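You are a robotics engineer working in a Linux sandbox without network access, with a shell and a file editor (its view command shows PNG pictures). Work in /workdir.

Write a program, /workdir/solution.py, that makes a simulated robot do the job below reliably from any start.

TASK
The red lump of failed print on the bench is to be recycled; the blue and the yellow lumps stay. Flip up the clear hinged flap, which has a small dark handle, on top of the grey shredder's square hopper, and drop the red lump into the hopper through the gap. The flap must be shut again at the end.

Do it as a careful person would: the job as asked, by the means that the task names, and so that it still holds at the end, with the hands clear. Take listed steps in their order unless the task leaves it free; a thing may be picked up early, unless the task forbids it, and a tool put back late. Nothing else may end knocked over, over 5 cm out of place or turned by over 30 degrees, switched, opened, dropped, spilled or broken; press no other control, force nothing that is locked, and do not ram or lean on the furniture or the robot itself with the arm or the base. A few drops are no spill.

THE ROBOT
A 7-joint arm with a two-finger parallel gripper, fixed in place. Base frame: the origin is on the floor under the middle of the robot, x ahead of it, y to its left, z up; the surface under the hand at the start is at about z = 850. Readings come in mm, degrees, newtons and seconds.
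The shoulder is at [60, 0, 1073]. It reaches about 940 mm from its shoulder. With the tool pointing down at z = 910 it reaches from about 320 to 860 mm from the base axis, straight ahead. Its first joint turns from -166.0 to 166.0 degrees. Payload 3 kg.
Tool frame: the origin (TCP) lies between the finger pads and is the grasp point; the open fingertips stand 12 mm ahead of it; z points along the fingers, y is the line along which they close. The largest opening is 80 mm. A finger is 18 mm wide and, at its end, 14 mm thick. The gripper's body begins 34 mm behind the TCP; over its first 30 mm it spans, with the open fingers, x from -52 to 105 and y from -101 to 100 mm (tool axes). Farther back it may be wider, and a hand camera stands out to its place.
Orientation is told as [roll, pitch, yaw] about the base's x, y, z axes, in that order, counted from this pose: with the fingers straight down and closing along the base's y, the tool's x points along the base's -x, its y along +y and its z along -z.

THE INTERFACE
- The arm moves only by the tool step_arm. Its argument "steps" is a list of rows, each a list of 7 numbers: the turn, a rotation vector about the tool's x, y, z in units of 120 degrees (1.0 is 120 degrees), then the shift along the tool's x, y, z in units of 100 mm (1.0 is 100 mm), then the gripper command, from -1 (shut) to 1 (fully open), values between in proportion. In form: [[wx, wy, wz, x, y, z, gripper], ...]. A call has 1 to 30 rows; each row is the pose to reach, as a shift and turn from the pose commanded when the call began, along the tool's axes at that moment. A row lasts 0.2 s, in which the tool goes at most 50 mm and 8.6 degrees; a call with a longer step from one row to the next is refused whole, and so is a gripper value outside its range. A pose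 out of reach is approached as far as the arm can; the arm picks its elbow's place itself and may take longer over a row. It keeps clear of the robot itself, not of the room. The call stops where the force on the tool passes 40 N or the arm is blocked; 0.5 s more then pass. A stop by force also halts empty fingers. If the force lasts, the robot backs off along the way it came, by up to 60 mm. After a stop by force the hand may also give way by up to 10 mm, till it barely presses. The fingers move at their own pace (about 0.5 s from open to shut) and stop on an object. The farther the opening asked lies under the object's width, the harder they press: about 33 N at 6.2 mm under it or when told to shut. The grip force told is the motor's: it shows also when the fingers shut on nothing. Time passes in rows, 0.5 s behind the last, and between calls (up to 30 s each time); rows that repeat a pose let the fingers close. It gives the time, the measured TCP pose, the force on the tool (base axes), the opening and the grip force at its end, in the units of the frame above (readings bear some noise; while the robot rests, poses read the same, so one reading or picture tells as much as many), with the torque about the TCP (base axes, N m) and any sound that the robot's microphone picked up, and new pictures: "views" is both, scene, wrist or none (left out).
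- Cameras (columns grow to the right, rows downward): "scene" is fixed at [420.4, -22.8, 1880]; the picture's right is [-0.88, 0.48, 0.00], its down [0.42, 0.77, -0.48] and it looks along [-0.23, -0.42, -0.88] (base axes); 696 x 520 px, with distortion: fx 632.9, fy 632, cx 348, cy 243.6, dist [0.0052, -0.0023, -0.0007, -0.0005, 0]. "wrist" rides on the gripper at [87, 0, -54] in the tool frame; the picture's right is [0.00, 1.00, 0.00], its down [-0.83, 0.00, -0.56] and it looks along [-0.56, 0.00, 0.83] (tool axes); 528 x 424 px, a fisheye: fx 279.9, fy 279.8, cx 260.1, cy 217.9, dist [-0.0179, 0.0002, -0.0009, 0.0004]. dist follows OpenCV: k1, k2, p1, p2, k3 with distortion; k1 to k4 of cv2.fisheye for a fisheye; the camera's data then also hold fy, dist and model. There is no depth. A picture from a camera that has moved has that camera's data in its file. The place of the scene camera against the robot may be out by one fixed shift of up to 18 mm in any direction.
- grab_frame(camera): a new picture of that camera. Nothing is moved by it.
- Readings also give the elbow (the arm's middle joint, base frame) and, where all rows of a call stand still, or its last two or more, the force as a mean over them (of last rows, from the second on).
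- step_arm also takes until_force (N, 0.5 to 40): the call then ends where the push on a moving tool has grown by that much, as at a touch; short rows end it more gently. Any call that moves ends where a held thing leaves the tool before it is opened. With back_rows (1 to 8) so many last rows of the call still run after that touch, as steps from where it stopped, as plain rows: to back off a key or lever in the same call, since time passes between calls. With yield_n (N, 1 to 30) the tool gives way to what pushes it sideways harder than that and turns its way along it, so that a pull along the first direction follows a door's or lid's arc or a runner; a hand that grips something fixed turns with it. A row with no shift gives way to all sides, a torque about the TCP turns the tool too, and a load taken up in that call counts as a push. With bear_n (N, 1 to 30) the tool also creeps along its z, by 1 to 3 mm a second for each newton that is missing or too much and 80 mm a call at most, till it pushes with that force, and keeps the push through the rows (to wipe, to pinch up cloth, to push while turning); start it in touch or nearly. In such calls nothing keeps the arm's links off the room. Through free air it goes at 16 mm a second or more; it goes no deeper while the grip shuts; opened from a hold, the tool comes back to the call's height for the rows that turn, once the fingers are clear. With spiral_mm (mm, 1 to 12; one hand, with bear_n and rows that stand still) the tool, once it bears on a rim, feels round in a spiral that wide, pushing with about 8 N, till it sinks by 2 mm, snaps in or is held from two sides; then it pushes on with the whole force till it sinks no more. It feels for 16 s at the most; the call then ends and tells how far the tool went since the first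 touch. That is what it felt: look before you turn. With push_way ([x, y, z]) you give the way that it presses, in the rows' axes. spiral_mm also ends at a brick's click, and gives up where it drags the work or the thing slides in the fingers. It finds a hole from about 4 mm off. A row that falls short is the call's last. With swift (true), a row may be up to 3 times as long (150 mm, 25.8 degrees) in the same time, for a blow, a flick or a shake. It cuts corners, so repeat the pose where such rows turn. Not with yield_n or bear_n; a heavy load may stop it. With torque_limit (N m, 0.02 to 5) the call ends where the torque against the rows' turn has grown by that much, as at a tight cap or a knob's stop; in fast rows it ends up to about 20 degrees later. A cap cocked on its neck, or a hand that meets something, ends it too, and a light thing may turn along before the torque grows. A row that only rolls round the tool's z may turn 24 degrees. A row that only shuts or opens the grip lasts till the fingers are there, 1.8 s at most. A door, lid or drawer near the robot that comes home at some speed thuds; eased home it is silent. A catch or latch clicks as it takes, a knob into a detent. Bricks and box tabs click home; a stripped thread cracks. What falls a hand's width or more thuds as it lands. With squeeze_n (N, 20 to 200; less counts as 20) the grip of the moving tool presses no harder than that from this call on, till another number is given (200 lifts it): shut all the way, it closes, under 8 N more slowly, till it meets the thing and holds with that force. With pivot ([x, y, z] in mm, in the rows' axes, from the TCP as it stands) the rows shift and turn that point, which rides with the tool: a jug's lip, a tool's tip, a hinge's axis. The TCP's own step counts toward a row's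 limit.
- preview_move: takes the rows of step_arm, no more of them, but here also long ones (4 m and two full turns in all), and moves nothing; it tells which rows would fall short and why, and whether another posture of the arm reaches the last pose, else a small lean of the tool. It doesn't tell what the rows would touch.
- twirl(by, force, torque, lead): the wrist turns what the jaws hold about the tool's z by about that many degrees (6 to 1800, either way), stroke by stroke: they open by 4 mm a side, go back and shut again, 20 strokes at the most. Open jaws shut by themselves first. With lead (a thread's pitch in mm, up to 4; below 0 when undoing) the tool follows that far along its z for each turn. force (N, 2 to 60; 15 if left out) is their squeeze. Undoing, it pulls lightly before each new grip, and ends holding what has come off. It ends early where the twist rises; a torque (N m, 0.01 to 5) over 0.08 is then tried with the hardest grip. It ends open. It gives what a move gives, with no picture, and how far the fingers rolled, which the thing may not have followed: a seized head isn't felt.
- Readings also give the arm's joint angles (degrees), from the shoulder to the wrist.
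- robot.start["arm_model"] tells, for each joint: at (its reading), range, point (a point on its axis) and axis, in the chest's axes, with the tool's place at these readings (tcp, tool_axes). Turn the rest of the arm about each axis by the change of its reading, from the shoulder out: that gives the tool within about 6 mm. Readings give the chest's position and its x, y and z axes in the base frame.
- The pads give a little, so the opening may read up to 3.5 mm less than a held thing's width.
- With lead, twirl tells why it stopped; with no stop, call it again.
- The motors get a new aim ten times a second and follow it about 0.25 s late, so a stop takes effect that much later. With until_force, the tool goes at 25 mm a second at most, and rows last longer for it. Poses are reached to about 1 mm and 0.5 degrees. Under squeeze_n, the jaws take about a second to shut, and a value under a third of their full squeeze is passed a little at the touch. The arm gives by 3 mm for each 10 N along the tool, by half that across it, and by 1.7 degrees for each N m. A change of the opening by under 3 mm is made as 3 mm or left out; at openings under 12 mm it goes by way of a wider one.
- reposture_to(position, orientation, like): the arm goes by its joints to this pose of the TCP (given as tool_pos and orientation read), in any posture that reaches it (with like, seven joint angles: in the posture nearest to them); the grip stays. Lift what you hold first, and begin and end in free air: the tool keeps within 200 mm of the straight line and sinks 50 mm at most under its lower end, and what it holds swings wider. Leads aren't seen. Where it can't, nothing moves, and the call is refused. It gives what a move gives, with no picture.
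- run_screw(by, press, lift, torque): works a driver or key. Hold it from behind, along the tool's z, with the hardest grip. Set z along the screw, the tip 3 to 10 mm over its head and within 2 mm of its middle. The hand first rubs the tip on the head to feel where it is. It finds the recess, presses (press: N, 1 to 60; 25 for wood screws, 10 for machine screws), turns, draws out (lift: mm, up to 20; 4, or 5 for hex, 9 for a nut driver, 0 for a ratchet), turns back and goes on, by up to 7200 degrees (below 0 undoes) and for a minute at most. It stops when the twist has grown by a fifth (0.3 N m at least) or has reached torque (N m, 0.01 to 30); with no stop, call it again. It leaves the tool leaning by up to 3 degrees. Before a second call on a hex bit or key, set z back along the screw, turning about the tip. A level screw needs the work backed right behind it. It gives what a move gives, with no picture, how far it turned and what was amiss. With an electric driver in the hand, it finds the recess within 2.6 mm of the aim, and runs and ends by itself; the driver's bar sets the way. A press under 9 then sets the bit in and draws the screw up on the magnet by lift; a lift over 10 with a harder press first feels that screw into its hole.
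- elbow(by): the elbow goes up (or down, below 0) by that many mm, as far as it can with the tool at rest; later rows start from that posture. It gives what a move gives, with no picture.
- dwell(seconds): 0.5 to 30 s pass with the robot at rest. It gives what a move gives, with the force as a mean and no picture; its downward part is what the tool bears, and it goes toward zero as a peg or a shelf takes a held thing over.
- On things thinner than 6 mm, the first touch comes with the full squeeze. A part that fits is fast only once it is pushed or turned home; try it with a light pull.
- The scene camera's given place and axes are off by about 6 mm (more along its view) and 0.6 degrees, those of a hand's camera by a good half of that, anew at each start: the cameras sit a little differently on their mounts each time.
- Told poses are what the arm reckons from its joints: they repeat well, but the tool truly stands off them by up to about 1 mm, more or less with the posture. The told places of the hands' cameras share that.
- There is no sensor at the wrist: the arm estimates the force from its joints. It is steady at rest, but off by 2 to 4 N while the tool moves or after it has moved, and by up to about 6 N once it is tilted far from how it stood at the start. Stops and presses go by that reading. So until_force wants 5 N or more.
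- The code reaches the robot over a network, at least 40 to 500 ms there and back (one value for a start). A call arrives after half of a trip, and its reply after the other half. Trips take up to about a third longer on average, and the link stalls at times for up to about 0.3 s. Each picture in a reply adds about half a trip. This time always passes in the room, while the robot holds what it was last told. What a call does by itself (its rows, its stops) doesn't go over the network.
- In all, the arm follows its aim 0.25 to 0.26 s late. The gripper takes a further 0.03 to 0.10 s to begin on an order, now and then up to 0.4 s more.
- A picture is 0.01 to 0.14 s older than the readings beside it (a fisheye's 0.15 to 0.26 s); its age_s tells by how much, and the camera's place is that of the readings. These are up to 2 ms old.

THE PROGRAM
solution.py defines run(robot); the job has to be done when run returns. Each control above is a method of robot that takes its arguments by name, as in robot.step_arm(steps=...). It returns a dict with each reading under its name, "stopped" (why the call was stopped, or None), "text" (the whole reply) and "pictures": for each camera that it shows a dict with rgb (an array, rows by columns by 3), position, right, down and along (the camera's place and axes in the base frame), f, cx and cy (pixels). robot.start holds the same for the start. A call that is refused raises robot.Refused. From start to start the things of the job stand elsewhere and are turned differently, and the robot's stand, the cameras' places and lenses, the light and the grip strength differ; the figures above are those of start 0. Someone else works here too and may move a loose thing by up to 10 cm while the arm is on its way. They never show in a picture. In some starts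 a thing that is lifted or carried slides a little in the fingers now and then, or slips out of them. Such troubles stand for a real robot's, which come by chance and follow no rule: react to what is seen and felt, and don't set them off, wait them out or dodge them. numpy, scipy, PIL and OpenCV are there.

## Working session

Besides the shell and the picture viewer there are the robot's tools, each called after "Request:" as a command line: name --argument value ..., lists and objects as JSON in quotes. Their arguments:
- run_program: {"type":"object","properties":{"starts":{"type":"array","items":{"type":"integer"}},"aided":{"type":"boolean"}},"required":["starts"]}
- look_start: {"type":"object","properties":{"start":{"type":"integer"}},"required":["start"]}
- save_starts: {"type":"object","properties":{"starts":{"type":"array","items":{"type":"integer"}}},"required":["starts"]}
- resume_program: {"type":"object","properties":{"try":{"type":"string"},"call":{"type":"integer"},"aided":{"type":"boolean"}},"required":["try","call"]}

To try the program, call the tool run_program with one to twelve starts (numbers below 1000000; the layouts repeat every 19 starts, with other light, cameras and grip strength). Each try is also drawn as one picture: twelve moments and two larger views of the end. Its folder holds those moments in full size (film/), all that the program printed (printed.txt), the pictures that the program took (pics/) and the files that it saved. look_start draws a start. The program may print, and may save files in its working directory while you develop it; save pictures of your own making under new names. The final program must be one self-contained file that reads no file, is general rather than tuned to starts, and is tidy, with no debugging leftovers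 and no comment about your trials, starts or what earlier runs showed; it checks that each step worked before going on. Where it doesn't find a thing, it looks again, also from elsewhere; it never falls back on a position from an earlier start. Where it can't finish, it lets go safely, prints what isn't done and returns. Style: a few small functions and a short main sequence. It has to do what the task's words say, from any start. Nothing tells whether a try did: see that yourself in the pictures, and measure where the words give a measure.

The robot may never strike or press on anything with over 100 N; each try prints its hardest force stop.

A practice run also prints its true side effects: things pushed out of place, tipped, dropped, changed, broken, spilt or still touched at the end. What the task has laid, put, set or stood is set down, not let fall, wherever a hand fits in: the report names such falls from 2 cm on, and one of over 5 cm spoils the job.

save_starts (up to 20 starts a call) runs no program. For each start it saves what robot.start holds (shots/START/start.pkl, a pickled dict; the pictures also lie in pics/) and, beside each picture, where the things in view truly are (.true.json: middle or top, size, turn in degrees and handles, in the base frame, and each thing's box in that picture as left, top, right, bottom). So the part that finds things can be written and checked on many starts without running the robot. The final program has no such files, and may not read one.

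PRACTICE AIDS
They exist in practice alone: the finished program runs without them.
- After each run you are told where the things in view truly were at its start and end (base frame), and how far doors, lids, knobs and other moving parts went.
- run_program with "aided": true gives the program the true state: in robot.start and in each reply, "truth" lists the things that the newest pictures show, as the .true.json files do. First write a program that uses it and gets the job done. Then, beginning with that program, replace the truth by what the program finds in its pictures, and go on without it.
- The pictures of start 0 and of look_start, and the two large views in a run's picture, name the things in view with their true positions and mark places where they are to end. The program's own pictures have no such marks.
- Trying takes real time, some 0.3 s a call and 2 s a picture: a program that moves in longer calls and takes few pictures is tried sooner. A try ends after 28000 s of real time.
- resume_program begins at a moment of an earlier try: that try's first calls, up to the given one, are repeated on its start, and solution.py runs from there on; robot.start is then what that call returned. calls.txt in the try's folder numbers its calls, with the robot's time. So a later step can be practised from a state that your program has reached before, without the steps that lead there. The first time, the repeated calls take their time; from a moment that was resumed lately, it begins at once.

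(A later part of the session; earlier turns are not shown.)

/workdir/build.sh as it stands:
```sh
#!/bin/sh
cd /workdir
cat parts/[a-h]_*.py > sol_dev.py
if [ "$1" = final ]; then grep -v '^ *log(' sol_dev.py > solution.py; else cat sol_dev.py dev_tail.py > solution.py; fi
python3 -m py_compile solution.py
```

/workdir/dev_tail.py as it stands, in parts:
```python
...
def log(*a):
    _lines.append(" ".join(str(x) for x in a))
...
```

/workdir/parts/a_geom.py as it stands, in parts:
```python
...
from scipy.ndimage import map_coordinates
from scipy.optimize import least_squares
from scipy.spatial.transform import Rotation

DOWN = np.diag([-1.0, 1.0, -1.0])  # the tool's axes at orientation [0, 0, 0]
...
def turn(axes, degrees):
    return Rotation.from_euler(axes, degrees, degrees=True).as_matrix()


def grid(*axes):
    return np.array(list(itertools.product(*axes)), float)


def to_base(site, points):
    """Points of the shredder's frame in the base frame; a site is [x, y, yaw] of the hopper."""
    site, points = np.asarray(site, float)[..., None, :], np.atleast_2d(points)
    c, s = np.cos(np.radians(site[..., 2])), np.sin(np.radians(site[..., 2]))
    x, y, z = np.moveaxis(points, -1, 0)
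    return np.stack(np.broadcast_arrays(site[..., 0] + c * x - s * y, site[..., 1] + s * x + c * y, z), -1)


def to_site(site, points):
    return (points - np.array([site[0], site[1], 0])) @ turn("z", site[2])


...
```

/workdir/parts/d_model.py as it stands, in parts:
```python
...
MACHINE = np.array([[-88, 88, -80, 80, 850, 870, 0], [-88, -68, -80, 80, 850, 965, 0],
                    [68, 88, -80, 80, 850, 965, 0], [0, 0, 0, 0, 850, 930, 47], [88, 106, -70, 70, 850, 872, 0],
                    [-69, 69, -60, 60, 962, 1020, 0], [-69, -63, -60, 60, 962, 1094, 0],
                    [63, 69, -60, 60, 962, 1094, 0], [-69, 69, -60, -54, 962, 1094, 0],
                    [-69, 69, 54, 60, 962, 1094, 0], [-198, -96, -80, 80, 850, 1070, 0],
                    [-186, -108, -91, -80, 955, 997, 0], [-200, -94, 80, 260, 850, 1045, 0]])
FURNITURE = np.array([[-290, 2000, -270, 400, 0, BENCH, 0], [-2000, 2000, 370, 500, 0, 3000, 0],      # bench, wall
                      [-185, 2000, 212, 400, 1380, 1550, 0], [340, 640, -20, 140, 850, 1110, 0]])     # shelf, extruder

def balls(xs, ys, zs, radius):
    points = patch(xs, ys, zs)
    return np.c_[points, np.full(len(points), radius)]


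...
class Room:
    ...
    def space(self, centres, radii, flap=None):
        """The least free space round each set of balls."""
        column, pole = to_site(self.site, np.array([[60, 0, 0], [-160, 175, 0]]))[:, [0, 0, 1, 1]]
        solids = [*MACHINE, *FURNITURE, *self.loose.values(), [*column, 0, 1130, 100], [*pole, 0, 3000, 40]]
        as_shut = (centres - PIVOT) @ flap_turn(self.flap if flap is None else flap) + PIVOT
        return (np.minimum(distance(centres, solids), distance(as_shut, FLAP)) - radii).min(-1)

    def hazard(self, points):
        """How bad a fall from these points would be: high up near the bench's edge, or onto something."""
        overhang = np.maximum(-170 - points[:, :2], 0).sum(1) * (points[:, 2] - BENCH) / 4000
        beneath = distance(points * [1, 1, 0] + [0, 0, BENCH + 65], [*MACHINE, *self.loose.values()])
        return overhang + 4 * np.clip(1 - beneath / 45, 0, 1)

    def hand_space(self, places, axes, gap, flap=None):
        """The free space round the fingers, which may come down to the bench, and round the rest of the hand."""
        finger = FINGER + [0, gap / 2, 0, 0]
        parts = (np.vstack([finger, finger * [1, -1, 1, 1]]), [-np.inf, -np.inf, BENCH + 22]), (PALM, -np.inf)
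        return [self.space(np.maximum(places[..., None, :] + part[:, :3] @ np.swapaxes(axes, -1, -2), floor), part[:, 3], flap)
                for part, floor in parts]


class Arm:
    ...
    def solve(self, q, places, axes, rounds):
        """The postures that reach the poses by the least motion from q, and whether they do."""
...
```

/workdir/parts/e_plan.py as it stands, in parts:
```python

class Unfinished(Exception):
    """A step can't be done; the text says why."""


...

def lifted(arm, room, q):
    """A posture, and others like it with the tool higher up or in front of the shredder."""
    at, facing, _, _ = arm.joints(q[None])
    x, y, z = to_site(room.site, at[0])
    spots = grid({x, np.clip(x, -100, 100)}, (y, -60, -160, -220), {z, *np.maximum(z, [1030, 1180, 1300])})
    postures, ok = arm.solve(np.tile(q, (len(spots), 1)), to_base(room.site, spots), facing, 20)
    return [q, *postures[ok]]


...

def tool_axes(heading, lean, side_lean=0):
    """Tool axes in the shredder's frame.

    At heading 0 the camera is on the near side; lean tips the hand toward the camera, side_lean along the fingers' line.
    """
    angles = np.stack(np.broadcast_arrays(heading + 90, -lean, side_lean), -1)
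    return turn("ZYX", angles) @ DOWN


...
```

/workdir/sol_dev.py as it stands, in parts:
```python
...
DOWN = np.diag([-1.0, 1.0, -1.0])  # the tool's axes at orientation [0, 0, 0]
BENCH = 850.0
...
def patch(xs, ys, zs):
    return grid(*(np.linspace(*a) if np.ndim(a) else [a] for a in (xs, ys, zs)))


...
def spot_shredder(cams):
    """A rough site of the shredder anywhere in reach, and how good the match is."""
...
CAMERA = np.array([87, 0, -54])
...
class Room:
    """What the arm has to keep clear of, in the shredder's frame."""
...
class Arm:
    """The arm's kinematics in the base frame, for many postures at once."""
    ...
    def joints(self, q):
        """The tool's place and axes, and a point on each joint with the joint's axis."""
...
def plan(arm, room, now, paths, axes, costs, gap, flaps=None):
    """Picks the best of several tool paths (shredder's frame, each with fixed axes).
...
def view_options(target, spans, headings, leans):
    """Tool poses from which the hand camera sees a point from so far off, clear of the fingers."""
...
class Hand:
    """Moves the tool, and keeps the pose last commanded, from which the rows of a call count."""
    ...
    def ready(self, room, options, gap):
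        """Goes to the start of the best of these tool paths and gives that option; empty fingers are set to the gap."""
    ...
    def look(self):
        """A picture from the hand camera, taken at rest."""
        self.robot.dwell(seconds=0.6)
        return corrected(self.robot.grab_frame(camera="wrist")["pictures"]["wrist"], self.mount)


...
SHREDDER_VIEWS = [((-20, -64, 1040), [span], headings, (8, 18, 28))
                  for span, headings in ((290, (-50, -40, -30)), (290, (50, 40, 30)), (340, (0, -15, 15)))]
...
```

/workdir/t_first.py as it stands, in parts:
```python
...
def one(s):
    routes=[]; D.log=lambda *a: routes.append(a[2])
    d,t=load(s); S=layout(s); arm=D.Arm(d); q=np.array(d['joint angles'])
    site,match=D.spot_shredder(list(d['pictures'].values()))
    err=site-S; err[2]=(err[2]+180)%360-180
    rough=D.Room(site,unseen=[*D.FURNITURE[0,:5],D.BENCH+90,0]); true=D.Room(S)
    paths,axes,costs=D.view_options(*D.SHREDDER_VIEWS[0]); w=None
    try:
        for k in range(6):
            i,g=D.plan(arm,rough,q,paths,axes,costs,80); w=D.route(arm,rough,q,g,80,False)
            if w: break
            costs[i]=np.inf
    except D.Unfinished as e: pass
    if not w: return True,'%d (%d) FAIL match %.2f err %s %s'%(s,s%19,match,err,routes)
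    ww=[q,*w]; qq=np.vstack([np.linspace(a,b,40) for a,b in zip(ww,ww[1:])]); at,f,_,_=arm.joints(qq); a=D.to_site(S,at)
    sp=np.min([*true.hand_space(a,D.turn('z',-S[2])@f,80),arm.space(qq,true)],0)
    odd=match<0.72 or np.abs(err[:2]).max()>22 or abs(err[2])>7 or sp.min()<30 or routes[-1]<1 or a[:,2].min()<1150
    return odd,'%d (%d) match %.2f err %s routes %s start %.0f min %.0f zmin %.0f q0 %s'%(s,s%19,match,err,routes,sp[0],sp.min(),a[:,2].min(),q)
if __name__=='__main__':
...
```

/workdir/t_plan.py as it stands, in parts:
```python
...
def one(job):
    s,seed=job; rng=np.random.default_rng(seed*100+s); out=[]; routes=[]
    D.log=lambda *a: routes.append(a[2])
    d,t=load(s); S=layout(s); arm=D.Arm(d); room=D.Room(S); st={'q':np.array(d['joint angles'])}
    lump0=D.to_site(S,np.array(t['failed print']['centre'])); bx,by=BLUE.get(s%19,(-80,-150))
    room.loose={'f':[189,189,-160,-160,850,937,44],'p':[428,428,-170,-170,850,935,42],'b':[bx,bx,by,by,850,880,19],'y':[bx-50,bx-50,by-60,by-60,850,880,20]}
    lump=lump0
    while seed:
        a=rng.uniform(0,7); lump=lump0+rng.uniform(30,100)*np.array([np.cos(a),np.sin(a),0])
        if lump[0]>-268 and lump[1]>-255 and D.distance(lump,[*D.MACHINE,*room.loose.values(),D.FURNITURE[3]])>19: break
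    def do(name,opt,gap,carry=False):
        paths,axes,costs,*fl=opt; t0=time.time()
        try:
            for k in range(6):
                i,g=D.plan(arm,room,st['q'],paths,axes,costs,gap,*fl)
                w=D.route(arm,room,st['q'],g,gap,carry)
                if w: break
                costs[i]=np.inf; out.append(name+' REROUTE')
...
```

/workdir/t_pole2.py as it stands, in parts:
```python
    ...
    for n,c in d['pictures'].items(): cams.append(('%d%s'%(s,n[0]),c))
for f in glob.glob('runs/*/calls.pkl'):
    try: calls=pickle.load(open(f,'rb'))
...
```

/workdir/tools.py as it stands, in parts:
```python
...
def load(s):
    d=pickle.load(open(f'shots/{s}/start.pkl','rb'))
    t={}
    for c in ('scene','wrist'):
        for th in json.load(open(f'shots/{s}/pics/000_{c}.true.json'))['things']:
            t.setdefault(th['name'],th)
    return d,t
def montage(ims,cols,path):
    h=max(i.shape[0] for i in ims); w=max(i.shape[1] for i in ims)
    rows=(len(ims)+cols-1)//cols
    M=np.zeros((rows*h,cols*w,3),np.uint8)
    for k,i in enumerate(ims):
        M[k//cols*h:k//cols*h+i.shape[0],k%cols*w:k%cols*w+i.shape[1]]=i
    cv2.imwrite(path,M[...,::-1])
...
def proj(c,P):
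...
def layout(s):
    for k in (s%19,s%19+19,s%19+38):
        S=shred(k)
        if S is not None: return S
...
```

View /workdir/pics/pole.png

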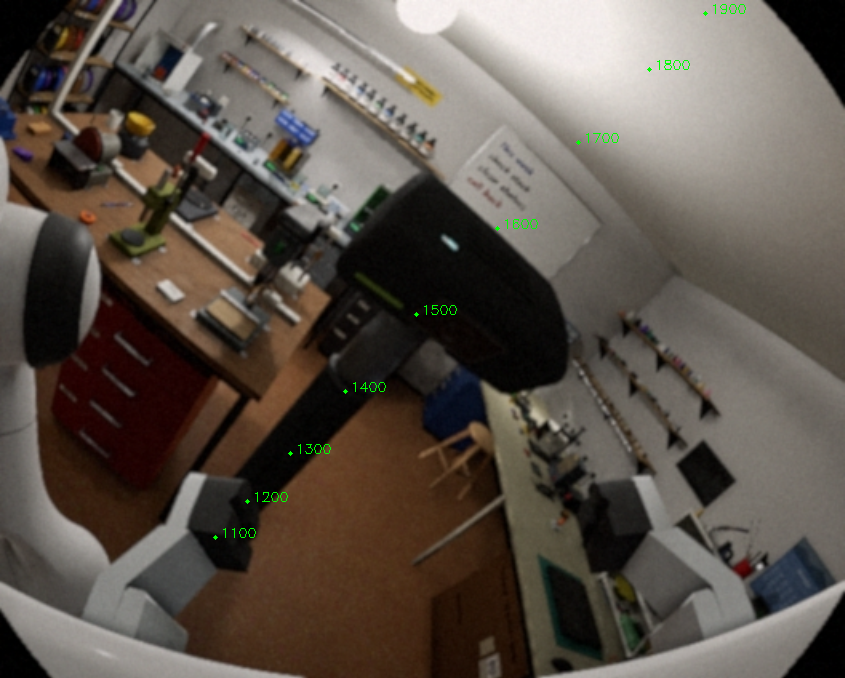

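```bash
cd /workdir && cat > exp_mast.py <<'EOF'
def run(robot):
    hand = Hand(robot)
    for shift in ([100, 0, 0], [300, 0, 0], [60, -160, 0], [300, 200, 0], [0, 0, -200]):
        rows = [[0, 0, 0, *(np.array(shift) * k / 5 @ hand.axes / 100).tolist(), 1] for k in range(1, 6)]
        print(shift, robot.preview_move(steps=rows)["text"][:600])
    goal = np.array([89, 32, 2, 46, -9, 99, 71.0])
    (place,), (axes,), _, _ = hand.arm.joints(goal[None])
    angles = Rotation.from_matrix(axes @ DOWN).as_euler("xyz", degrees=True)
    try:
        r = robot.reposture_to(position=place.tolist(), orientation=angles.tolist(), like=goal.tolist())
        print(r["text"][:900])
    except robot.Refused as e:
        print("refused", e)
EOF
cat sol_dev.py exp_mast.py dev_tail.py > solution.py
```

```text
(no output)
```

Request:
run_program --starts '[24]' --aided true

```text
start 24: the program ran to its end; ended at 1 s after 6 calls; force stops 0; side effects: none; picture: runs/021_start24/film.png
truly, at the start (base frame, mm): failed print middle [45.0, 727.0, 863.0], turned -107.0 degrees
truly, at the end (base frame, mm): failed print middle [45.0, 727.0, 863.0], turned -107.0 degrees
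[100, 0, 0] would fall short: row 4, 5 (row 4: the arm would meet the robot's body; short by 20.0 mm and 0.0 degrees; no clear posture reaches the last pose from here; it does with the tool turned by [0.0, -15.0, 0.0] degrees about the base axes)
[300, 0, 0] would fall short: row 2, 3, 4, 5 (row 2: the arm would meet the robot's body; short by 60.0 mm and 0.0 degrees; another posture of the arm reaches the last pose)
[60, -160, 0] would fall short: row 2, 3, 4, 5 (row 2: the arm would meet the robot's body; short by 33.0 mm and 0.0 degrees; no clear posture reaches the last pose from here)
[300, 200, 0] would fall short: row 2, 3, 4, 5 (row 2: the arm would meet the robot's body; short by 12.0 mm and 0.0 degrees; another posture of the arm reaches the last pose)
[0, 0, -200] every row is in reach
refused it found no way there; nothing moved
```

```bash
cd /workdir && cp -r parts parts_v1 && python3 - <<'EOF'
def sub(p, a, b):
    s = open(p).read(); assert s.count(a) == 1, (p, a, s.count(a)); open(p, 'w').write(s.replace(a, b))
sub('parts/a_geom.py', 'from scipy.optimize import least_squares\n', 'from scipy.optimize import least_squares\nfrom scipy.sparse.csgraph import dijkstra\n')
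sub('parts/d_model.py', '''        column, pole = to_site(self.site, np.array([[60, 0, 0], [-160, 175, 0]]))[:, [0, 0, 1, 1]]
        solids = [*MACHINE, *FURNITURE, *self.loose.values(), [*column, 0, 1130, 100], [*pole, 0, 3000, 40]]
''', '''        body = np.c_[to_site(self.site, BODY[:, :3])[:, [0, 0, 1, 1]], BODY[:, 2:]]
        solids = [*MACHINE, *FURNITURE, *body, *self.loose.values()]
''')
sub('parts/d_model.py', '''

def balls(''', '''# The robot's foot, mast and head as upright cylinders [x, y, z from, to, radius] in the base frame.
BODY = np.array([[60, 0, 0, 1130, 100], [-160, 175, 0, 1500, 35], [-160, 175, 1495, 1585, 85]])


def balls(''')
s = open('parts/e_plan.py').read()
a, b = s.index('def lifted('), s.index('def tool_axes(')
s = s[:a] + '''def nearby(arm, room, q):
    """Postures like q with the tool a little aside, higher up or in front of the shredder."""
    at, facing, _, _ = arm.joints(q[None])
    x, y, z = spot = to_site(room.site, at[0])
    spots = np.vstack([grid({x, np.clip(x, -100, 100)}, (y, -60, -160, -220), {z, *np.maximum(z, [1030, 1180, 1300])}),
                       spot + 80 * np.array([X, -X, Y, -Y])])
    postures, ok = arm.solve(np.tile(q, (len(spots), 1)), to_base(room.site, spots), facing, 20)
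    return postures[ok]


def cheapest(stops, toll):
    """The cheapest chain of stops from the first to the second, or None; a leg's toll is found only when needed."""
    costs = np.linalg.norm(stops[:, None] - stops, axis=2) + 10
    known = set()
    while len(known) < 2500:
        total, onward = dijkstra(costs, indices=1, return_predecessors=True)
        if np.isinf(total[0]):
            break
        way = [0]
        while way[-1] != 1:
            way.append(onward[way[-1]])
        legs = {(min(leg), max(leg)) for leg in zip(way, way[1:])} - known
        if not legs:
            log("route", len(stops), len(known), len(way), round(total[0]))
            return list(stops[way[1:]])
        for a, b in legs:
            costs[a, b] = costs[b, a] = costs[a, b] * toll(stops[a], stops[b])
        known |= legs
    log("route", len(stops), len(known), 0, 0)
    return None


def route(arm, room, start, goal, gap, carrying):
    """The postures to pass on a short, roomy way between two postures, or None; a load stays over the bare bench."""
    def survey(q):
        at, facing, _, _ = arm.joints(q)
        at, facing = to_site(room.site, at), turn("z", -room.site[2]) @ facing
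        return at, np.min([*room.hand_space(at, facing, gap), arm.space(q, room)], 0)

    def toll(a, b):
        q = np.linspace(a, b, 3 + int(np.linalg.norm(b - a) / 2.5))
        at, space = survey(q)
        least = np.minimum(tight / 2, tight - 2) + 0.2 * np.linalg.norm(q[:, None] - ends, axis=2)
        if np.any(space < np.minimum(least.min(1), 15)):
            return np.inf
        return np.mean(1 + 10 * np.exp(-space / 12) + carrying * room.hazard(at))

    def by_way_of(*postures):
        stops = np.vstack(postures)
        return cheapest(np.vstack([ends, stops[survey(stops)[1] > 15]]), toll)

    ends = np.array([start, goal])
    tight, near = survey(ends)[1], np.vstack([nearby(arm, room, q) for q in ends])
    drawn_in = DICE.uniform([-160, -75, -60, 55, -20, 80, start[6] - 5], [160, -20, 60, 120, 20, 130, start[6]], (120, 7))
    return by_way_of(near) or (None if carrying else by_way_of(near, drawn_in))


''' + s[b:]
s = s.replace('''class Unfinished(Exception):''', '''DICE = np.random.default_rng(0)


class Unfinished(Exception):''')
open('parts/e_plan.py', 'w').write(s)
EOF
./build.sh
python3 - <<'EOF'
p='/workdir/t_first.py'; s=open(p).read()
s=s.replace("routes.append(a[2])","routes.append(a[1:])").replace("or routes[-1]<1","or len(routes)>1 or dt>4").replace("    paths,axes,costs=D.view","    t0=time.time(); paths,axes,costs=D.view").replace("    if not w:","    dt=time.time()-t0\n    if not w:")
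s=s.replace("zmin %.0f q0 %s'%(s,s%19,match,err,routes,sp[0],sp.min(),a[:,2].min(),q)","zmin %.0f %.0fs q %s'%(s,s%19,match,err,routes,sp[0],sp.min(),a[:,2].min(),dt,ww if len(routes)>1 else '')")
open(p,'w').write(s)
EOF
OMP_NUM_THREADS=1 timeout 570 python3 t_first.py
```

```text
5 (5) match 0.81 err [4. 4. 2.] routes [(12, 21, 3, 371)] start 30 min 30 zmin 1029 0s q 
10 (10) match 0.72 err [-4. 11. -1.] routes [(26, 1, 2, 79)] start 95 min 89 zmin 1250 0s q 
24 (5) match 0.83 err [24.  3.  2.] routes [(12, 21, 0, 0), (85, 167, 3, 8009)] start -47 min -47 zmin 1250 1s q [array([ 48., -43.,  52., 105.,  34., 103., 100.]), array([-79., -20.,  47., 106., -16.,  90.,  97.]), array([89., 32.,  2., 46., -9., 99., 71.])]
25 (6) match 0.77 err [-9.  2.  0.] routes [(22, 33, 2, 94)] start 2 min 2 zmin 1250 0s q 
43 (5) match 0.83 err [ -5. -23.  -4.] routes [(9, 1, 2, 329)] start 38 min 38 zmin 1189 0s q 
55 (17) match 0.72 err [-2. 19.  2.] routes [(26, 49, 3, 428)] start -18 min -20 zmin 1250 0s q 
60 (3) match 0.82 err [  1. -27.  -2.] routes [(21, 1, 2, 82)] start 57 min 57 zmin 1250 0s q 
62 (5) match 0.85 err [16. -4.  1.] routes [(9, 5, 2, 344)] start 22 min 22 zmin 1149 0s q 
68 (11) match 0.70 err [  2. -16.   0.] routes [(22, 1, 2, 59)] start 93 min 93 zmin 1250 0s q 
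71 (14) match 0.72 err [-1. -0. -2.] routes [(22, 1, 2, 89)] start 125 min 83 zmin 1250 0s q 
83 (7) match 0.81 err [16. 10.  3.] routes [(11, 17, 2, 120)] start 1 min 1 zmin 1238 0s q 
100 (5) match 0.84 err [ 6. -6. -0.] routes [(12, 21, 3, 206)] start -1 min -1 zmin 1250 0s q 
105 (10) match 0.80 err [ 8. -5. -4.] routes [(22, 41, 3, 3528)] start -29 min -29 zmin 1250 0s q 
119 (5) match 0.82 err [  3. -11.   2.] routes [(15, 38, 3, 141)] start 25 min 25 zmin 1250 0s q 
124 (10) match 0.80 err [-4.  6. -1.] routes [(21, 17, 3, 149)] start 20 min 20 zmin 1250 0s q 
214 (5) match 0.81 err [5. 5. 0.] routes [(8, 13, 2, 386)] start 12 min 12 zmin 1209 0s q 
606 (17) match 0.75 err [-7. -2. -1.] routes [(21, 42, 3, 342)] start -1 min -1 zmin 1250 0s q 
118 starts
```

```bash
cd /workdir && cat > t_dbg4.py <<'EOF'
from tools import *
import sol_dev as D, sys, time
np.set_printoptions(suppress=True,precision=0,linewidth=220)
D.log=lambda *a: print('  ',*a)
BODY=D.BODY.copy()
for s in map(int,sys.argv[1:]):
  d,t=load(s); S=layout(s); arm=D.Arm(d); q=np.array(d['joint angles'])
  site,match=D.spot_shredder(list(d['pictures'].values()))
  for rep in range(3 if s==24 else 1):
    D.BODY=BODY
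    room=D.Room(site,unseen=[*D.FURNITURE[0,:5],D.BENCH+90,0])
    i,g=D.plan(arm,room,q,*D.view_options(*D.SHREDDER_VIEWS[0]),80)
    t0=time.time(); w=D.route(arm,room,q,g,80,False)
    if not w: print(s,'none'); continue
    ww=[q,*w]; print(s,'%.1fs'%(time.time()-t0),*ww)
    for a,b in zip(ww,ww[1:]):
        qq=np.linspace(a,b,16); at,f,_,_=arm.joints(qq); p=D.to_site(S,at); true=D.Room(S)
        for name,body in (('all ',BODY),('mast',BODY[:2])):
            D.BODY=body; print('   ',name,np.min([*true.hand_space(p,D.turn('z',-S[2])@f,80),arm.space(qq,true)],0), at[-1])
EOF
python3 t_dbg4.py 24 55 105 606
```

```text
   route 12 21 0 0
   route 97 301 5 7909
24 1.4s [ 48. -43.  52. 105.  34. 103. 100.] [100. -38.  55. 115.  10. 123.  96.] [108. -74.  26.  81.  -0.  90.  99.] [ 75. -46.  -4.  74. -11. 115.  98.] [89. 32.  2. 46. -9. 99. 71.]
    all  [-47. -46. -43. -37. -30. -21. -11.   0.  13.  26.  40.  55.  64.  74.  83.  92.] [-250.   45. 1210.]
    mast [ 3.  1.  1.  4. 10. 17. 27. 37. 44. 46. 50. 56. 64. 74. 83. 92.] [-250.   45. 1210.]
    all  [ 92.  97. 102. 107. 112. 101.  92.  89.  99. 112. 125. 142. 151. 151. 151. 151.] [-142. -190. 1637.]
    mast [ 92.  97. 102. 107. 112. 119. 126. 136. 149. 152. 151. 151. 151. 151. 151. 151.] [-142. -190. 1637.]
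    all  [151. 151. 151. 151. 151. 152. 143. 136. 135. 128. 122. 121. 126. 135. 147. 162.] [ 169.   95. 1619.]
    mast [151. 151. 151. 151. 151. 152. 153. 154. 155. 157. 159. 161. 163. 165. 167. 169.] [ 169.   95. 1619.]
    all  [162. 149. 127. 109.  90.  73.  63.  59.  63.  75.  86.  80.  77.  76.  77.  80.] [  94.  696. 1250.]
    mast [169. 175. 183. 189. 171. 154. 137. 121. 107.  95.  86.  80.  77.  76.  77.  80.] [  94.  696. 1250.]
   route 12 21 0 0
   route 109 346 5 7090
24 1.6s [ 48. -43.  52. 105.  34. 103. 100.] [ 88. -57.  54. 119.   4. 125.  96.] [ 81. -48.  41.  55.   7. 118.  96.] [ 86. -26. -24.  58.  16. 109.  95.] [89. 32.  2. 46. -9. 99. 71.]
    all  [-47. -46. -42. -35. -27. -17.  -5.   7.  17.  15.  17.  20.  23.  25.  26.  32.] [-199.   70. 1233.]
    mast [ 3. -0.  0.  4. 11. 19. 29. 23. 17. 15. 17. 20. 23. 25. 26. 32.] [-199.   70. 1233.]
    all  [ 32.  43.  56.  69.  82.  81.  74.  69.  72.  80.  88.  96. 103. 110. 118. 130.] [-272.  -28. 1591.]
    mast [ 32.  43.  56.  69.  82.  93. 104. 114. 122. 131. 139. 147. 155. 155. 156. 157.] [-272.  -28. 1591.]
    all  [130. 103.  85.  67.  55.  50.  53.  62.  76.  96. 120. 147. 173. 177. 174. 172.] [ 218.  234. 1654.]
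    mast [157. 159. 161. 155. 149. 147. 151. 160. 173. 185. 187. 187. 187. 187. 186. 186.] [ 218.  234. 1654.]
    all  [172. 155. 140. 126. 111.  98.  91.  90.  94.  87.  82.  79.  77.  77.  78.  80.] [  94.  696. 1250.]
    mast [186. 184. 168. 153. 138. 125. 113. 103.  94.  87.  82.  79.  77.  77.  78.  80.] [  94.  696. 1250.]
   route 12 21 0 0
   route 96 244 5 5954
24 1.2s [ 48. -43.  52. 105.  34. 103. 100.] [ 32. -66.  59. 106.   7.  93.  96.] [ 50. -58.  60.  62.   3.  89.  96.] [ 78. -40.   1.  56.  19.  81.  97.] [89. 32.  2. 46. -9. 99. 71.]
    all  [-47. -45. -41. -37. -32. -27. -21. -14.  -7.   1.   9.  18.  26.  35.  45.  54.] [-139.  386. 1307.]
    mast [ 3.  4.  6.  8. 12. 15. 19. 24. 29. 34. 39. 44. 50. 55. 61. 66.] [-139.  386. 1307.]
    all  [ 54.  53.  55.  60.  68.  78.  87.  92.  96. 103. 112. 117. 126. 137. 150. 151.] [-453.  149. 1533.]
    mast [ 66.  68.  70.  73.  79.  86.  94. 105. 116. 128. 141. 151. 151. 151. 151. 151.] [-453.  149. 1533.]
    all  [151. 149. 132. 112.  93.  83.  84.  86.  93. 103. 114. 126. 139. 153. 168. 178.] [  14.  106. 1825.]
    mast [151. 151. 151. 152. 153. 154. 156. 157. 159. 162. 164. 167. 169. 172. 175. 178.] [  14.  106. 1825.]
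    all  [178. 169. 159. 129. 101.  77.  59.  47.  45.  55.  74.  75.  73.  74.  76.  80.] [  94.  696. 1250.]
    mast [178. 185. 192. 174. 156. 139. 123. 109.  96.  87.  80.  75.  73.  74.  76.  80.] [  94.  696. 1250.]
   route 26 49 3 428
55 0.2s [ 57. -18.  31. 104.  10.  92.  88.] [ 45. -13.  -2. 102.  -0.  91.  43.] [ 55. -11.  -0. 106.   4.  78. -32.]
    all  [-18. -20.  -3.  19.  42.  65.  83.  93.  94.  95.  96.  98. 100. 103. 105. 109.] [ 409.  325. 1285.]
    mast [ -7. -20.  -3.  19.  42.  65.  90. 107. 109. 111. 113. 116. 119. 122. 126. 130.] [ 409.  325. 1285.]
    all  [109. 108. 108. 108. 108. 108. 107. 107. 107. 107. 107. 106. 106. 106. 106. 105.] [ 346.  439. 1250.]
    mast [130. 130. 130. 130. 129. 129. 129. 128. 128. 128. 124. 120. 117. 114. 111. 109.] [ 346.  439. 1250.]
   route 22 41 3 3528
105 0.2s [ 53. -31.  34. 111.  17.  95.  84.] [ 52. -18.  16. 113.   7.  77. -15.] [ 57.  -5.  24. 100.   2.  77.  -1.]
    all  [-29. -26. -26. -26. -22. -14.  -3.   8.  20.  31.  43.  55.  66.  78.  85.  91.] [ 215.  463. 1250.]
    mast [-27. -16.  -4.   7.  19.  31.  43.  55.  66.  78.  90. 101. 110. 110. 109. 109.] [ 215.  463. 1250.]
    all  [91. 90. 90. 89. 88. 88. 87. 87. 87. 86. 86. 86. 86. 86. 86. 86.] [ 134.  555. 1250.]
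    mast [109. 108. 107. 106. 105. 105. 104. 103. 102. 101. 100.  99.  99.  98.  97.  96.] [ 134.  555. 1250.]
   route 21 42 3 342
606 0.2s [ 95. -12.   2.  92.   0. 100.  97.] [ 93. -22.  -2. 102.  -1. 100.  91.] [ 66. -16. -10. 111.   1.  77. -27.]
    all  [-1. -1. -1. -1. -1.  1.  2.  3.  6.  9. 13. 16. 18. 20. 22. 24.] [  57.  409. 1338.]
    mast [-1. -1. -1. -1. -1.  1.  2.  3.  6.  9. 13. 17. 22. 26. 31. 36.] [  57.  409. 1338.]
    all  [ 24.  32.  37.  42.  49.  58.  68.  80.  93. 108. 122. 121. 119. 118. 118. 117.] [ 335.  417. 1250.]
    mast [ 36.  35.  37.  42.  49.  58.  68.  80.  93. 108. 124. 139. 131. 127. 126. 117.] [ 335.  417. 1250.]
```

```bash
cd /workdir && cat > exp_mast.py <<'EOF'
def run(robot):
    hand, room = Hand(robot), Room(np.array([318, 530, 45.0]))
    target = np.array([-150, 280, 1420.0])
    for eyes in (grid((-330, -280), (-60, 0, 40), (1300, 1350, 1400)), grid((-100, 0), (-100, -50, 0), (1280, 1350))):
        paths, axes = [], []
        for eye in eyes:
            d = (target - eye) / np.linalg.norm(target - eye)
            for roll in range(0, 360, 30):
                R = Rotation.align_vectors([d], [[-0.5, 0, 0.866]])[0].as_matrix() @ Rotation.from_rotvec(np.radians(roll) * np.array([-0.5, 0, 0.866])).as_matrix()
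                paths.append([eye - R @ CAMERA]); axes.append(R)
        hand.ready(room, (np.array(paths), np.array(axes), np.zeros(len(axes))), 80)
        hand.look()
EOF
cat sol_dev.py exp_mast.py dev_tail.py > solution.py
```

```text
(no output)
```

Request:
run_program --starts '[17]' --aided true

```text
start 17: the program ran to its end; ended at 10 s after 8 calls; force stops 0; side effects: none; picture: runs/022_start17/film.png
truly, at the start (base frame, mm): failed print middle [607.0, 484.0, 863.0], turned 16.0 degrees; shredder hopper top [318.0, 530.0, 1015.0], turned 45.0 degrees
truly, at the end (base frame, mm): failed print middle [607.0, 484.0, 863.0], turned 16.0 degrees; toy boat middle [54.0, 635.0, 1477.0], turned 62.0 degrees; test cube middle [138.0, 700.0, 1462.0], turned 48.0 degrees; shredder lid middle [321.0, 527.0, 1101.0], turned to -0.0 degrees (shut 0.0, open 100.0); failed print middle [174.0, 737.0, 1463.0], turned 46.0 degrees; toy boat middle [8.0, 695.0, 1477.0], turned 44.0 degrees; test tower middle [62.0, 735.0, 1478.0], turned 41.0 degrees; test cube middle [262.0, 827.0, 1462.0], turned 27.0 degrees; masking tape middle [-143.0, 568.0, 1385.0], turned -146.0 degrees; plastic shredder run button middle [255.0, 350.0, 980.0], slid to -0.0 (shut 0.0, open 3.0)
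truly, parts that move: shredder lid turns from 0 (shut) to 100 (open) degrees: -0 at the start, -0 to -0 on the way, -0 at the end; plastic shredder run button slides from 0 (shut) to 3 (open) mm: -0 at the start, -0 to -0 on the way, -0 at the end; plastic shredder power switch turns from -7 (shut) to 7 (open) degrees: 7 at the start, 7 to 7 on the way, 7 at the end; front shredder rotor turns from 0 (shut) to 360 (open) degrees: 0 at the start, 0 to 0 on the way, 0 at the end; rear shredder rotor turns from 0 (shut) to 360 (open) degrees: 0 at the start, 0 to 0 on the way, 0 at the end
```

```bash
cd /workdir && ./build.sh && python3 - <<'EOF'
from tools import *
import sol_dev as D, glob
ims=[]; S=np.array([318,530,45.])
for n,k,r in pickle.load(open(sorted(glob.glob('runs/*_start17'))[-1]+'/calls.pkl','rb')):
    if n!='grab_frame': continue
    c=r['pictures']['wrist']; im=cv2.resize(c['rgb'],None,fx=1.5,fy=1.5)
    for z in (1380,1450):
        P=np.vstack([D.patch(-185,(370,212,8),z),D.patch((-185,100,12),212,z)]); cv2.polylines(im,[(proj(c,D.to_base(S,P))*1.5).astype(np.int32)],False,(0,255,0),1)
    ims.append(im)
montage(ims,2,'pics/pole.png')
EOF
```

```text
(no output)
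```

View /workdir/pics/pole.png

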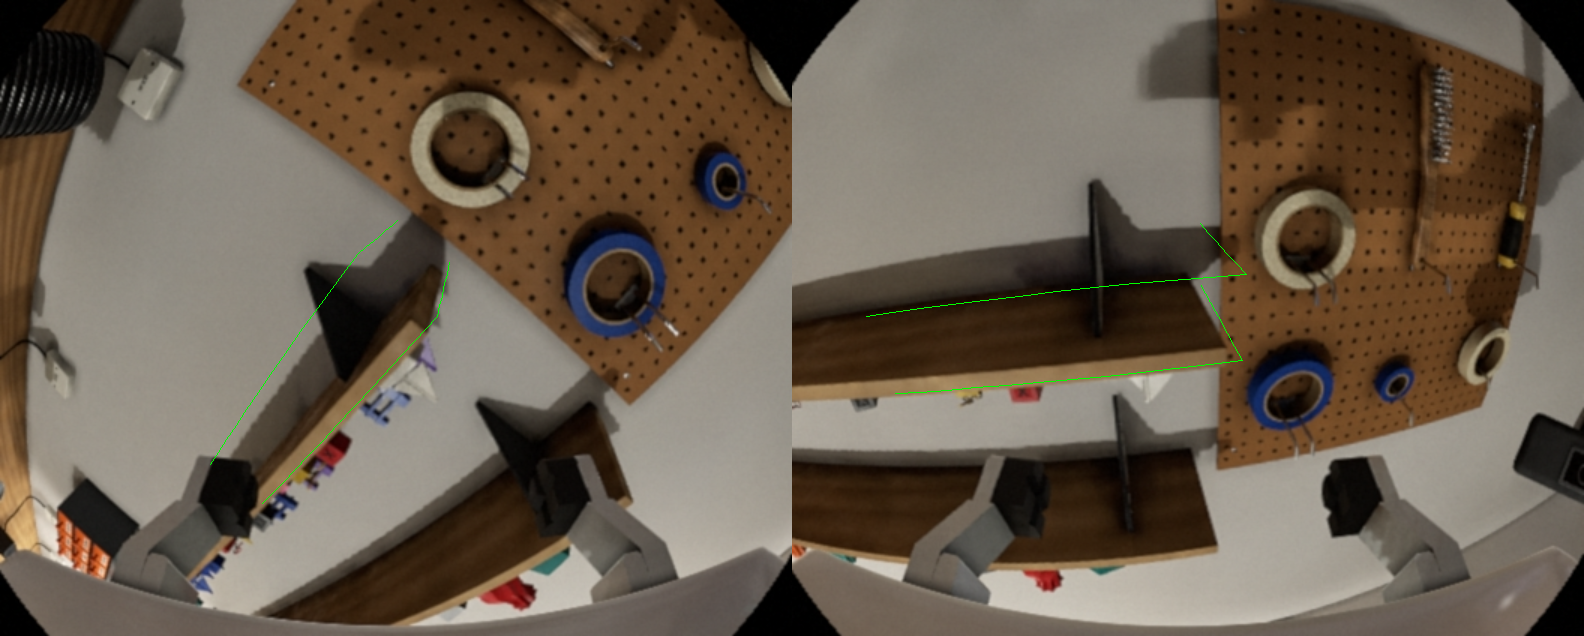

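```bash
cd /workdir && python3 - <<'EOF'
s=open('parts/d_model.py').read()
a,b=s.index('FURNITURE = '),s.index("# The robot's foot")
s=s[:a]+'''FURNITURE = np.array([[-290, 2000, -270, 400, 0, BENCH, 0],       # bench
                      [340, 640, -20, 140, 850, 1110, 0],         # extruder
                      [-2000, 2000, 370, 500, 0, 3000, 0],        # wall
                      [-2000, 2000, 315, 400, 1220, 1850, 0],     # tools and brackets on it
                      [-178, 2000, 215, 400, 1427, 1850, 0]])     # shelves
'''+s[b:]
open('parts/d_model.py','w').write(s)
EOF
./build.sh; sed -i 's/D.FURNITURE\[3\]/D.FURNITURE[1]/' t_plan.py; python3 t_dbg4.py 55 606 245
```

```text
   route 26 49 3 365
55 0.2s [ 57. -18.  31. 104.  10.  92.  88.] [ 48. -11.  12.  99.   2.  92.  60.] [ 55. -11.  -0. 106.   4.  78. -32.]
    all  [-18.  -7.   2.   7.  17.  29.  42.  56.  70.  85.  90.  90.  91.  92.  93.  95.] [ 292.  435. 1285.]
    mast [ 13.   4.   2.   7.  17.  29.  42.  56.  70.  85. 101. 104. 105. 107. 109. 111.] [ 292.  435. 1285.]
    all  [ 95.  95.  96.  97.  97.  98.  99.  99. 100. 101. 102. 102. 103. 104. 104. 105.] [ 346.  439. 1250.]
    mast [111. 112. 113. 114. 115. 116. 117. 118. 119. 120. 121. 118. 116. 114. 111. 109.] [ 346.  439. 1250.]
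   route 21 39 3 266
606 0.1s [ 95. -12.   2.  92.   0. 100.  97.] [ 89. -38. -10. 113.  -6. 104.  79.] [ 66. -16. -10. 111.   1.  77. -27.]
    all  [ 3.  4.  6. 11. 20. 25. 32. 38. 43. 48. 53. 59. 65. 71. 78. 85.] [ 159.  301. 1338.]
    mast [  6.   4.   6.  11.  23.  37.  51.  66.  81.  97. 107. 113. 118. 124. 130. 137.] [ 159.  301. 1338.]
    all  [ 85.  88.  93.  98. 100. 103. 107. 112. 118. 125. 133. 133. 128. 123. 120. 117.] [ 335.  417. 1250.]
    mast [137. 140. 144. 149. 150. 153. 157. 162. 166. 171. 164. 158. 148. 140. 129. 117.] [ 335.  417. 1250.]
   route 22 30 3 181
245 0.1s [140. -23. -31.  93. -12. 107. 108.] [137. -36. -28. 101. -17. 110. 108.] [ 98. -21. -35. 112. -10.  78. -18.]
    all  [34. 36. 39. 41. 44. 46. 46. 47. 48. 49. 50. 52. 53. 54. 56. 57.] [  71.  352. 1372.]
    mast [ 42.  44.  47.  50.  53.  57.  61.  65.  69.  73.  77.  82.  86.  91.  96. 101.] [  71.  352. 1372.]
    all  [ 57.  68.  79.  84.  83.  85.  89.  96. 106. 118. 132. 149. 145. 136. 132. 121.] [ 333.  409. 1250.]
    mast [101.  93.  87.  84.  83.  85.  89.  96. 106. 118. 132. 149. 145. 136. 132. 121.] [ 333.  409. 1250.]
```

Request:
run_program --starts '[24,55,105,606]' --aided true

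```text
start 24: the program ran to its end; ended at 113 s after 67 calls; force stops 0; side effects: none; picture: runs/023_start24/film.png
truly, at the start (base frame, mm): failed print middle [45.0, 727.0, 863.0], turned -107.0 degrees
truly, at the end (base frame, mm): failed print middle [177.0, 740.0, 1025.0], turned -77.0 degrees; shredder lid middle [174.0, 739.0, 1101.0], turned to -0.0 degrees (shut 0.0, open 100.0); front shredder rotor middle [158.0, 724.0, 995.0], turned to 0.0 degrees (shut 0.0, open 360.0); plastic shredder power switch middle [30.0, 768.0, 975.0], turned to 7.0 degrees (shut -7.0, open 7.0); rear shredder rotor middle [195.0, 761.0, 995.0], turned to 0.1 degrees (shut 0.0, open 360.0); plastic shredder run button middle [-4.0, 805.0, 980.0], slid to -0.0 (shut 0.0, open 3.0); flake cup middle [177.0, 742.0, 891.0], turned -45.0 degrees
truly, parts that move: shredder lid turns from 0 (shut) to 100 (open) degrees: -0 at the start, -0 to 60.7 on the way, -0 at the end; front shredder rotor turns from 0 (shut) to 360 (open) degrees: 0 at the start, 0 to 0 on the way, 0 at the end; rear shredder rotor turns from 0 (shut) to 360 (open) degrees: 0 at the start, 0 to 0.1 on the way, 0.1 at the end; plastic shredder power switch turns from -7 (shut) to 7 (open) degrees: 7 at the start, 7 to 7 on the way, 7 at the end; plastic shredder run button slides from 0 (shut) to 3 (open) mm: -0 at the start, -0 to -0 on the way, -0 at the end

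start 55: the program ran to its end; ended at 114 s after 64 calls; force stops 0; side effects: none; picture: runs/023_start55/film.png
truly, at the start (base frame, mm): failed print middle [607.0, 484.0, 863.0], turned 16.0 degrees; shredder hopper top [318.0, 530.0, 1015.0], turned 45.0 degrees; shredder lid middle [321.0, 527.0, 1101.0], turned to -0.0 degrees (shut 0.0, open 100.0); plastic shredder run button middle [255.0, 350.0, 980.0], slid to -0.0 (shut 0.0, open 3.0); rear shredder rotor middle [300.0, 549.0, 995.0], turned to 0.0 degrees (shut 0.0, open 360.0); plastic shredder power switch middle [292.0, 384.0, 975.0], turned to 7.0 degrees (shut -7.0, open 7.0); front shredder rotor middle [337.0, 512.0, 995.0], turned to 0.0 degrees (shut 0.0, open 360.0)
truly, at the end (base frame, mm): failed print middle [298.0, 511.0, 1024.0], turned -84.0 degrees; shredder lid middle [321.0, 527.0, 1101.0], turned to -0.0 degrees (shut 0.0, open 100.0); plastic shredder power switch middle [292.0, 384.0, 975.0], turned to 7.0 degrees (shut -7.0, open 7.0); rear shredder rotor middle [300.0, 549.0, 995.0], turned to 0.0 degrees (shut 0.0, open 360.0); plastic shredder run button middle [255.0, 350.0, 980.0], slid to -0.0 (shut 0.0, open 3.0); failed print middle [374.0, 374.0, 863.0], turned -175.0 degrees; flake cup middle [318.0, 530.0, 891.0], turned 45.0 degrees; failed print middle [381.0, 296.0, 863.0], turned -125.0 degrees
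truly, parts that move: shredder lid turns from 0 (shut) to 100 (open) degrees: -0 at the start, -0 to 85.3 on the way, -0 at the end; plastic shredder run button slides from 0 (shut) to 3 (open) mm: -0 at the start, -0 to -0 on the way, -0 at the end; rear shredder rotor turns from 0 (shut) to 360 (open) degrees: 0 at the start, 0 to 0 on the way, 0 at the end; plastic shredder power switch turns from -7 (shut) to 7 (open) degrees: 7 at the start, 7 to 7 on the way, 7 at the end; front shredder rotor turns from 0 (shut) to 360 (open) degrees: 0 at the start, 0 to 0 on the way, 0 at the end; filament extruder heater switch turns from -7 (shut) to 7 (open) degrees: -7 at the start, -7 to -7 on the way, -7 at the end; filament extruder auger switch turns from -7 (shut) to 7 (open) degrees: -7 at the start, -7 to -7 on the way, -7 at the end

start 105: the program ran to its end; ended at 99 s after 60 calls; force stops 0; side effects: none; picture: runs/023_start105/film.png
truly, at the start (base frame, mm): failed print middle [345.0, 597.0, 863.0], turned 49.0 degrees; shredder hopper top [106.0, 672.0, 1015.0], turned 45.0 degrees; plastic shredder run button middle [43.0, 491.0, 980.0], slid to -0.0 (shut 0.0, open 3.0); shredder lid middle [109.0, 669.0, 1101.0], turned to -0.0 degrees (shut 0.0, open 100.0); plastic shredder power switch middle [80.0, 525.0, 975.0], turned to 7.0 degrees (shut -7.0, open 7.0); front shredder rotor middle [124.0, 653.0, 995.0], turned to 0.0 degrees (shut 0.0, open 360.0); rear shredder rotor middle [88.0, 690.0, 995.0], turned to 0.0 degrees (shut 0.0, open 360.0)
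truly, at the end (base frame, mm): failed print middle [117.0, 680.0, 1025.0], turned 126.0 degrees; shredder hopper top [106.0, 672.0, 1015.0], turned 45.0 degrees; shredder lid middle [109.0, 669.0, 1101.0], turned to -0.0 degrees (shut 0.0, open 100.0); front shredder rotor middle [124.0, 653.0, 995.0], turned to 0.0 degrees (shut 0.0, open 360.0); plastic shredder power switch middle [80.0, 525.0, 975.0], turned to 7.0 degrees (shut -7.0, open 7.0); rear shredder rotor middle [88.0, 690.0, 995.0], turned to -0.0 degrees (shut 0.0, open 360.0); plastic shredder run button middle [43.0, 491.0, 980.0], slid to -0.0 (shut 0.0, open 3.0); failed print middle [215.0, 569.0, 863.0], turned -175.0 degrees; flake cup middle [106.0, 672.0, 891.0], turned 45.0 degrees; failed print middle [222.0, 491.0, 863.0], turned -125.0 degrees
truly, parts that move: plastic shredder run button slides from 0 (shut) to 3 (open) mm: -0 at the start, -0 to -0 on the way, -0 at the end; shredder lid turns from 0 (shut) to 100 (open) degrees: -0 at the start, -0 to 75.8 on the way, -0 at the end; plastic shredder power switch turns from -7 (shut) to 7 (open) degrees: 7 at the start, 7 to 7 on the way, 7 at the end; front shredder rotor turns from 0 (shut) to 360 (open) degrees: 0 at the start, 0 to 0 on the way, 0 at the end; rear shredder rotor turns from 0 (shut) to 360 (open) degrees: 0 at the start, 0 to 0 on the way, -0 at the end; filament extruder heater switch turns from -7 (shut) to 7 (open) degrees: -7 at the start, -7 to -7 on the way, -7 at the end

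start 606: the program ran to its end; ended at 113 s after 62 calls; force stops 0; side effects: none; picture: runs/023_start606/film.png
truly, at the start (base frame, mm): failed print middle [607.0, 484.0, 863.0], turned 16.0 degrees; shredder hopper top [318.0, 530.0, 1015.0], turned 45.0 degrees; shredder lid middle [321.0, 527.0, 1101.0], turned to -0.0 degrees (shut 0.0, open 100.0)
truly, at the end (base frame, mm): failed print middle [305.0, 518.0, 1024.0], turned -87.0 degrees; shredder lid middle [321.0, 527.0, 1101.0], turned to -0.0 degrees (shut 0.0, open 100.0); plastic shredder power switch middle [292.0, 384.0, 975.0], turned to 7.0 degrees (shut -7.0, open 7.0); rear shredder rotor middle [300.0, 549.0, 995.0], turned to 0.0 degrees (shut 0.0, open 360.0); plastic shredder run button middle [255.0, 350.0, 980.0], slid to -0.0 (shut 0.0, open 3.0); failed print middle [374.0, 374.0, 863.0], turned -175.0 degrees; flake cup middle [318.0, 530.0, 891.0], turned 45.0 degrees; failed print middle [381.0, 296.0, 863.0], turned -125.0 degrees
truly, parts that move: shredder lid turns from 0 (shut) to 100 (open) degrees: -0 at the start, -0 to 84.8 on the way, -0 at the end; plastic shredder run button slides from 0 (shut) to 3 (open) mm: -0 at the start, -0 to -0 on the way, -0 at the end; plastic shredder power switch turns from -7 (shut) to 7 (open) degrees: 7 at the start, 7 to 7 on the way, 7 at the end; front shredder rotor turns from 0 (shut) to 360 (open) degrees: 0 at the start, 0 to 0 on the way, 0 at the end; rear shredder rotor turns from 0 (shut) to 360 (open) degrees: 0 at the start, 0 to 0 on the way, 0 at the end; filament extruder heater switch turns from -7 (shut) to 7 (open) degrees: -7 at the start, -7 to -7 on the way, -7 at the end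; filament extruder auger switch turns from -7 (shut) to 7 (open) degrees: -7 at the start, -7 to -7 on the way, -7 at the end
```

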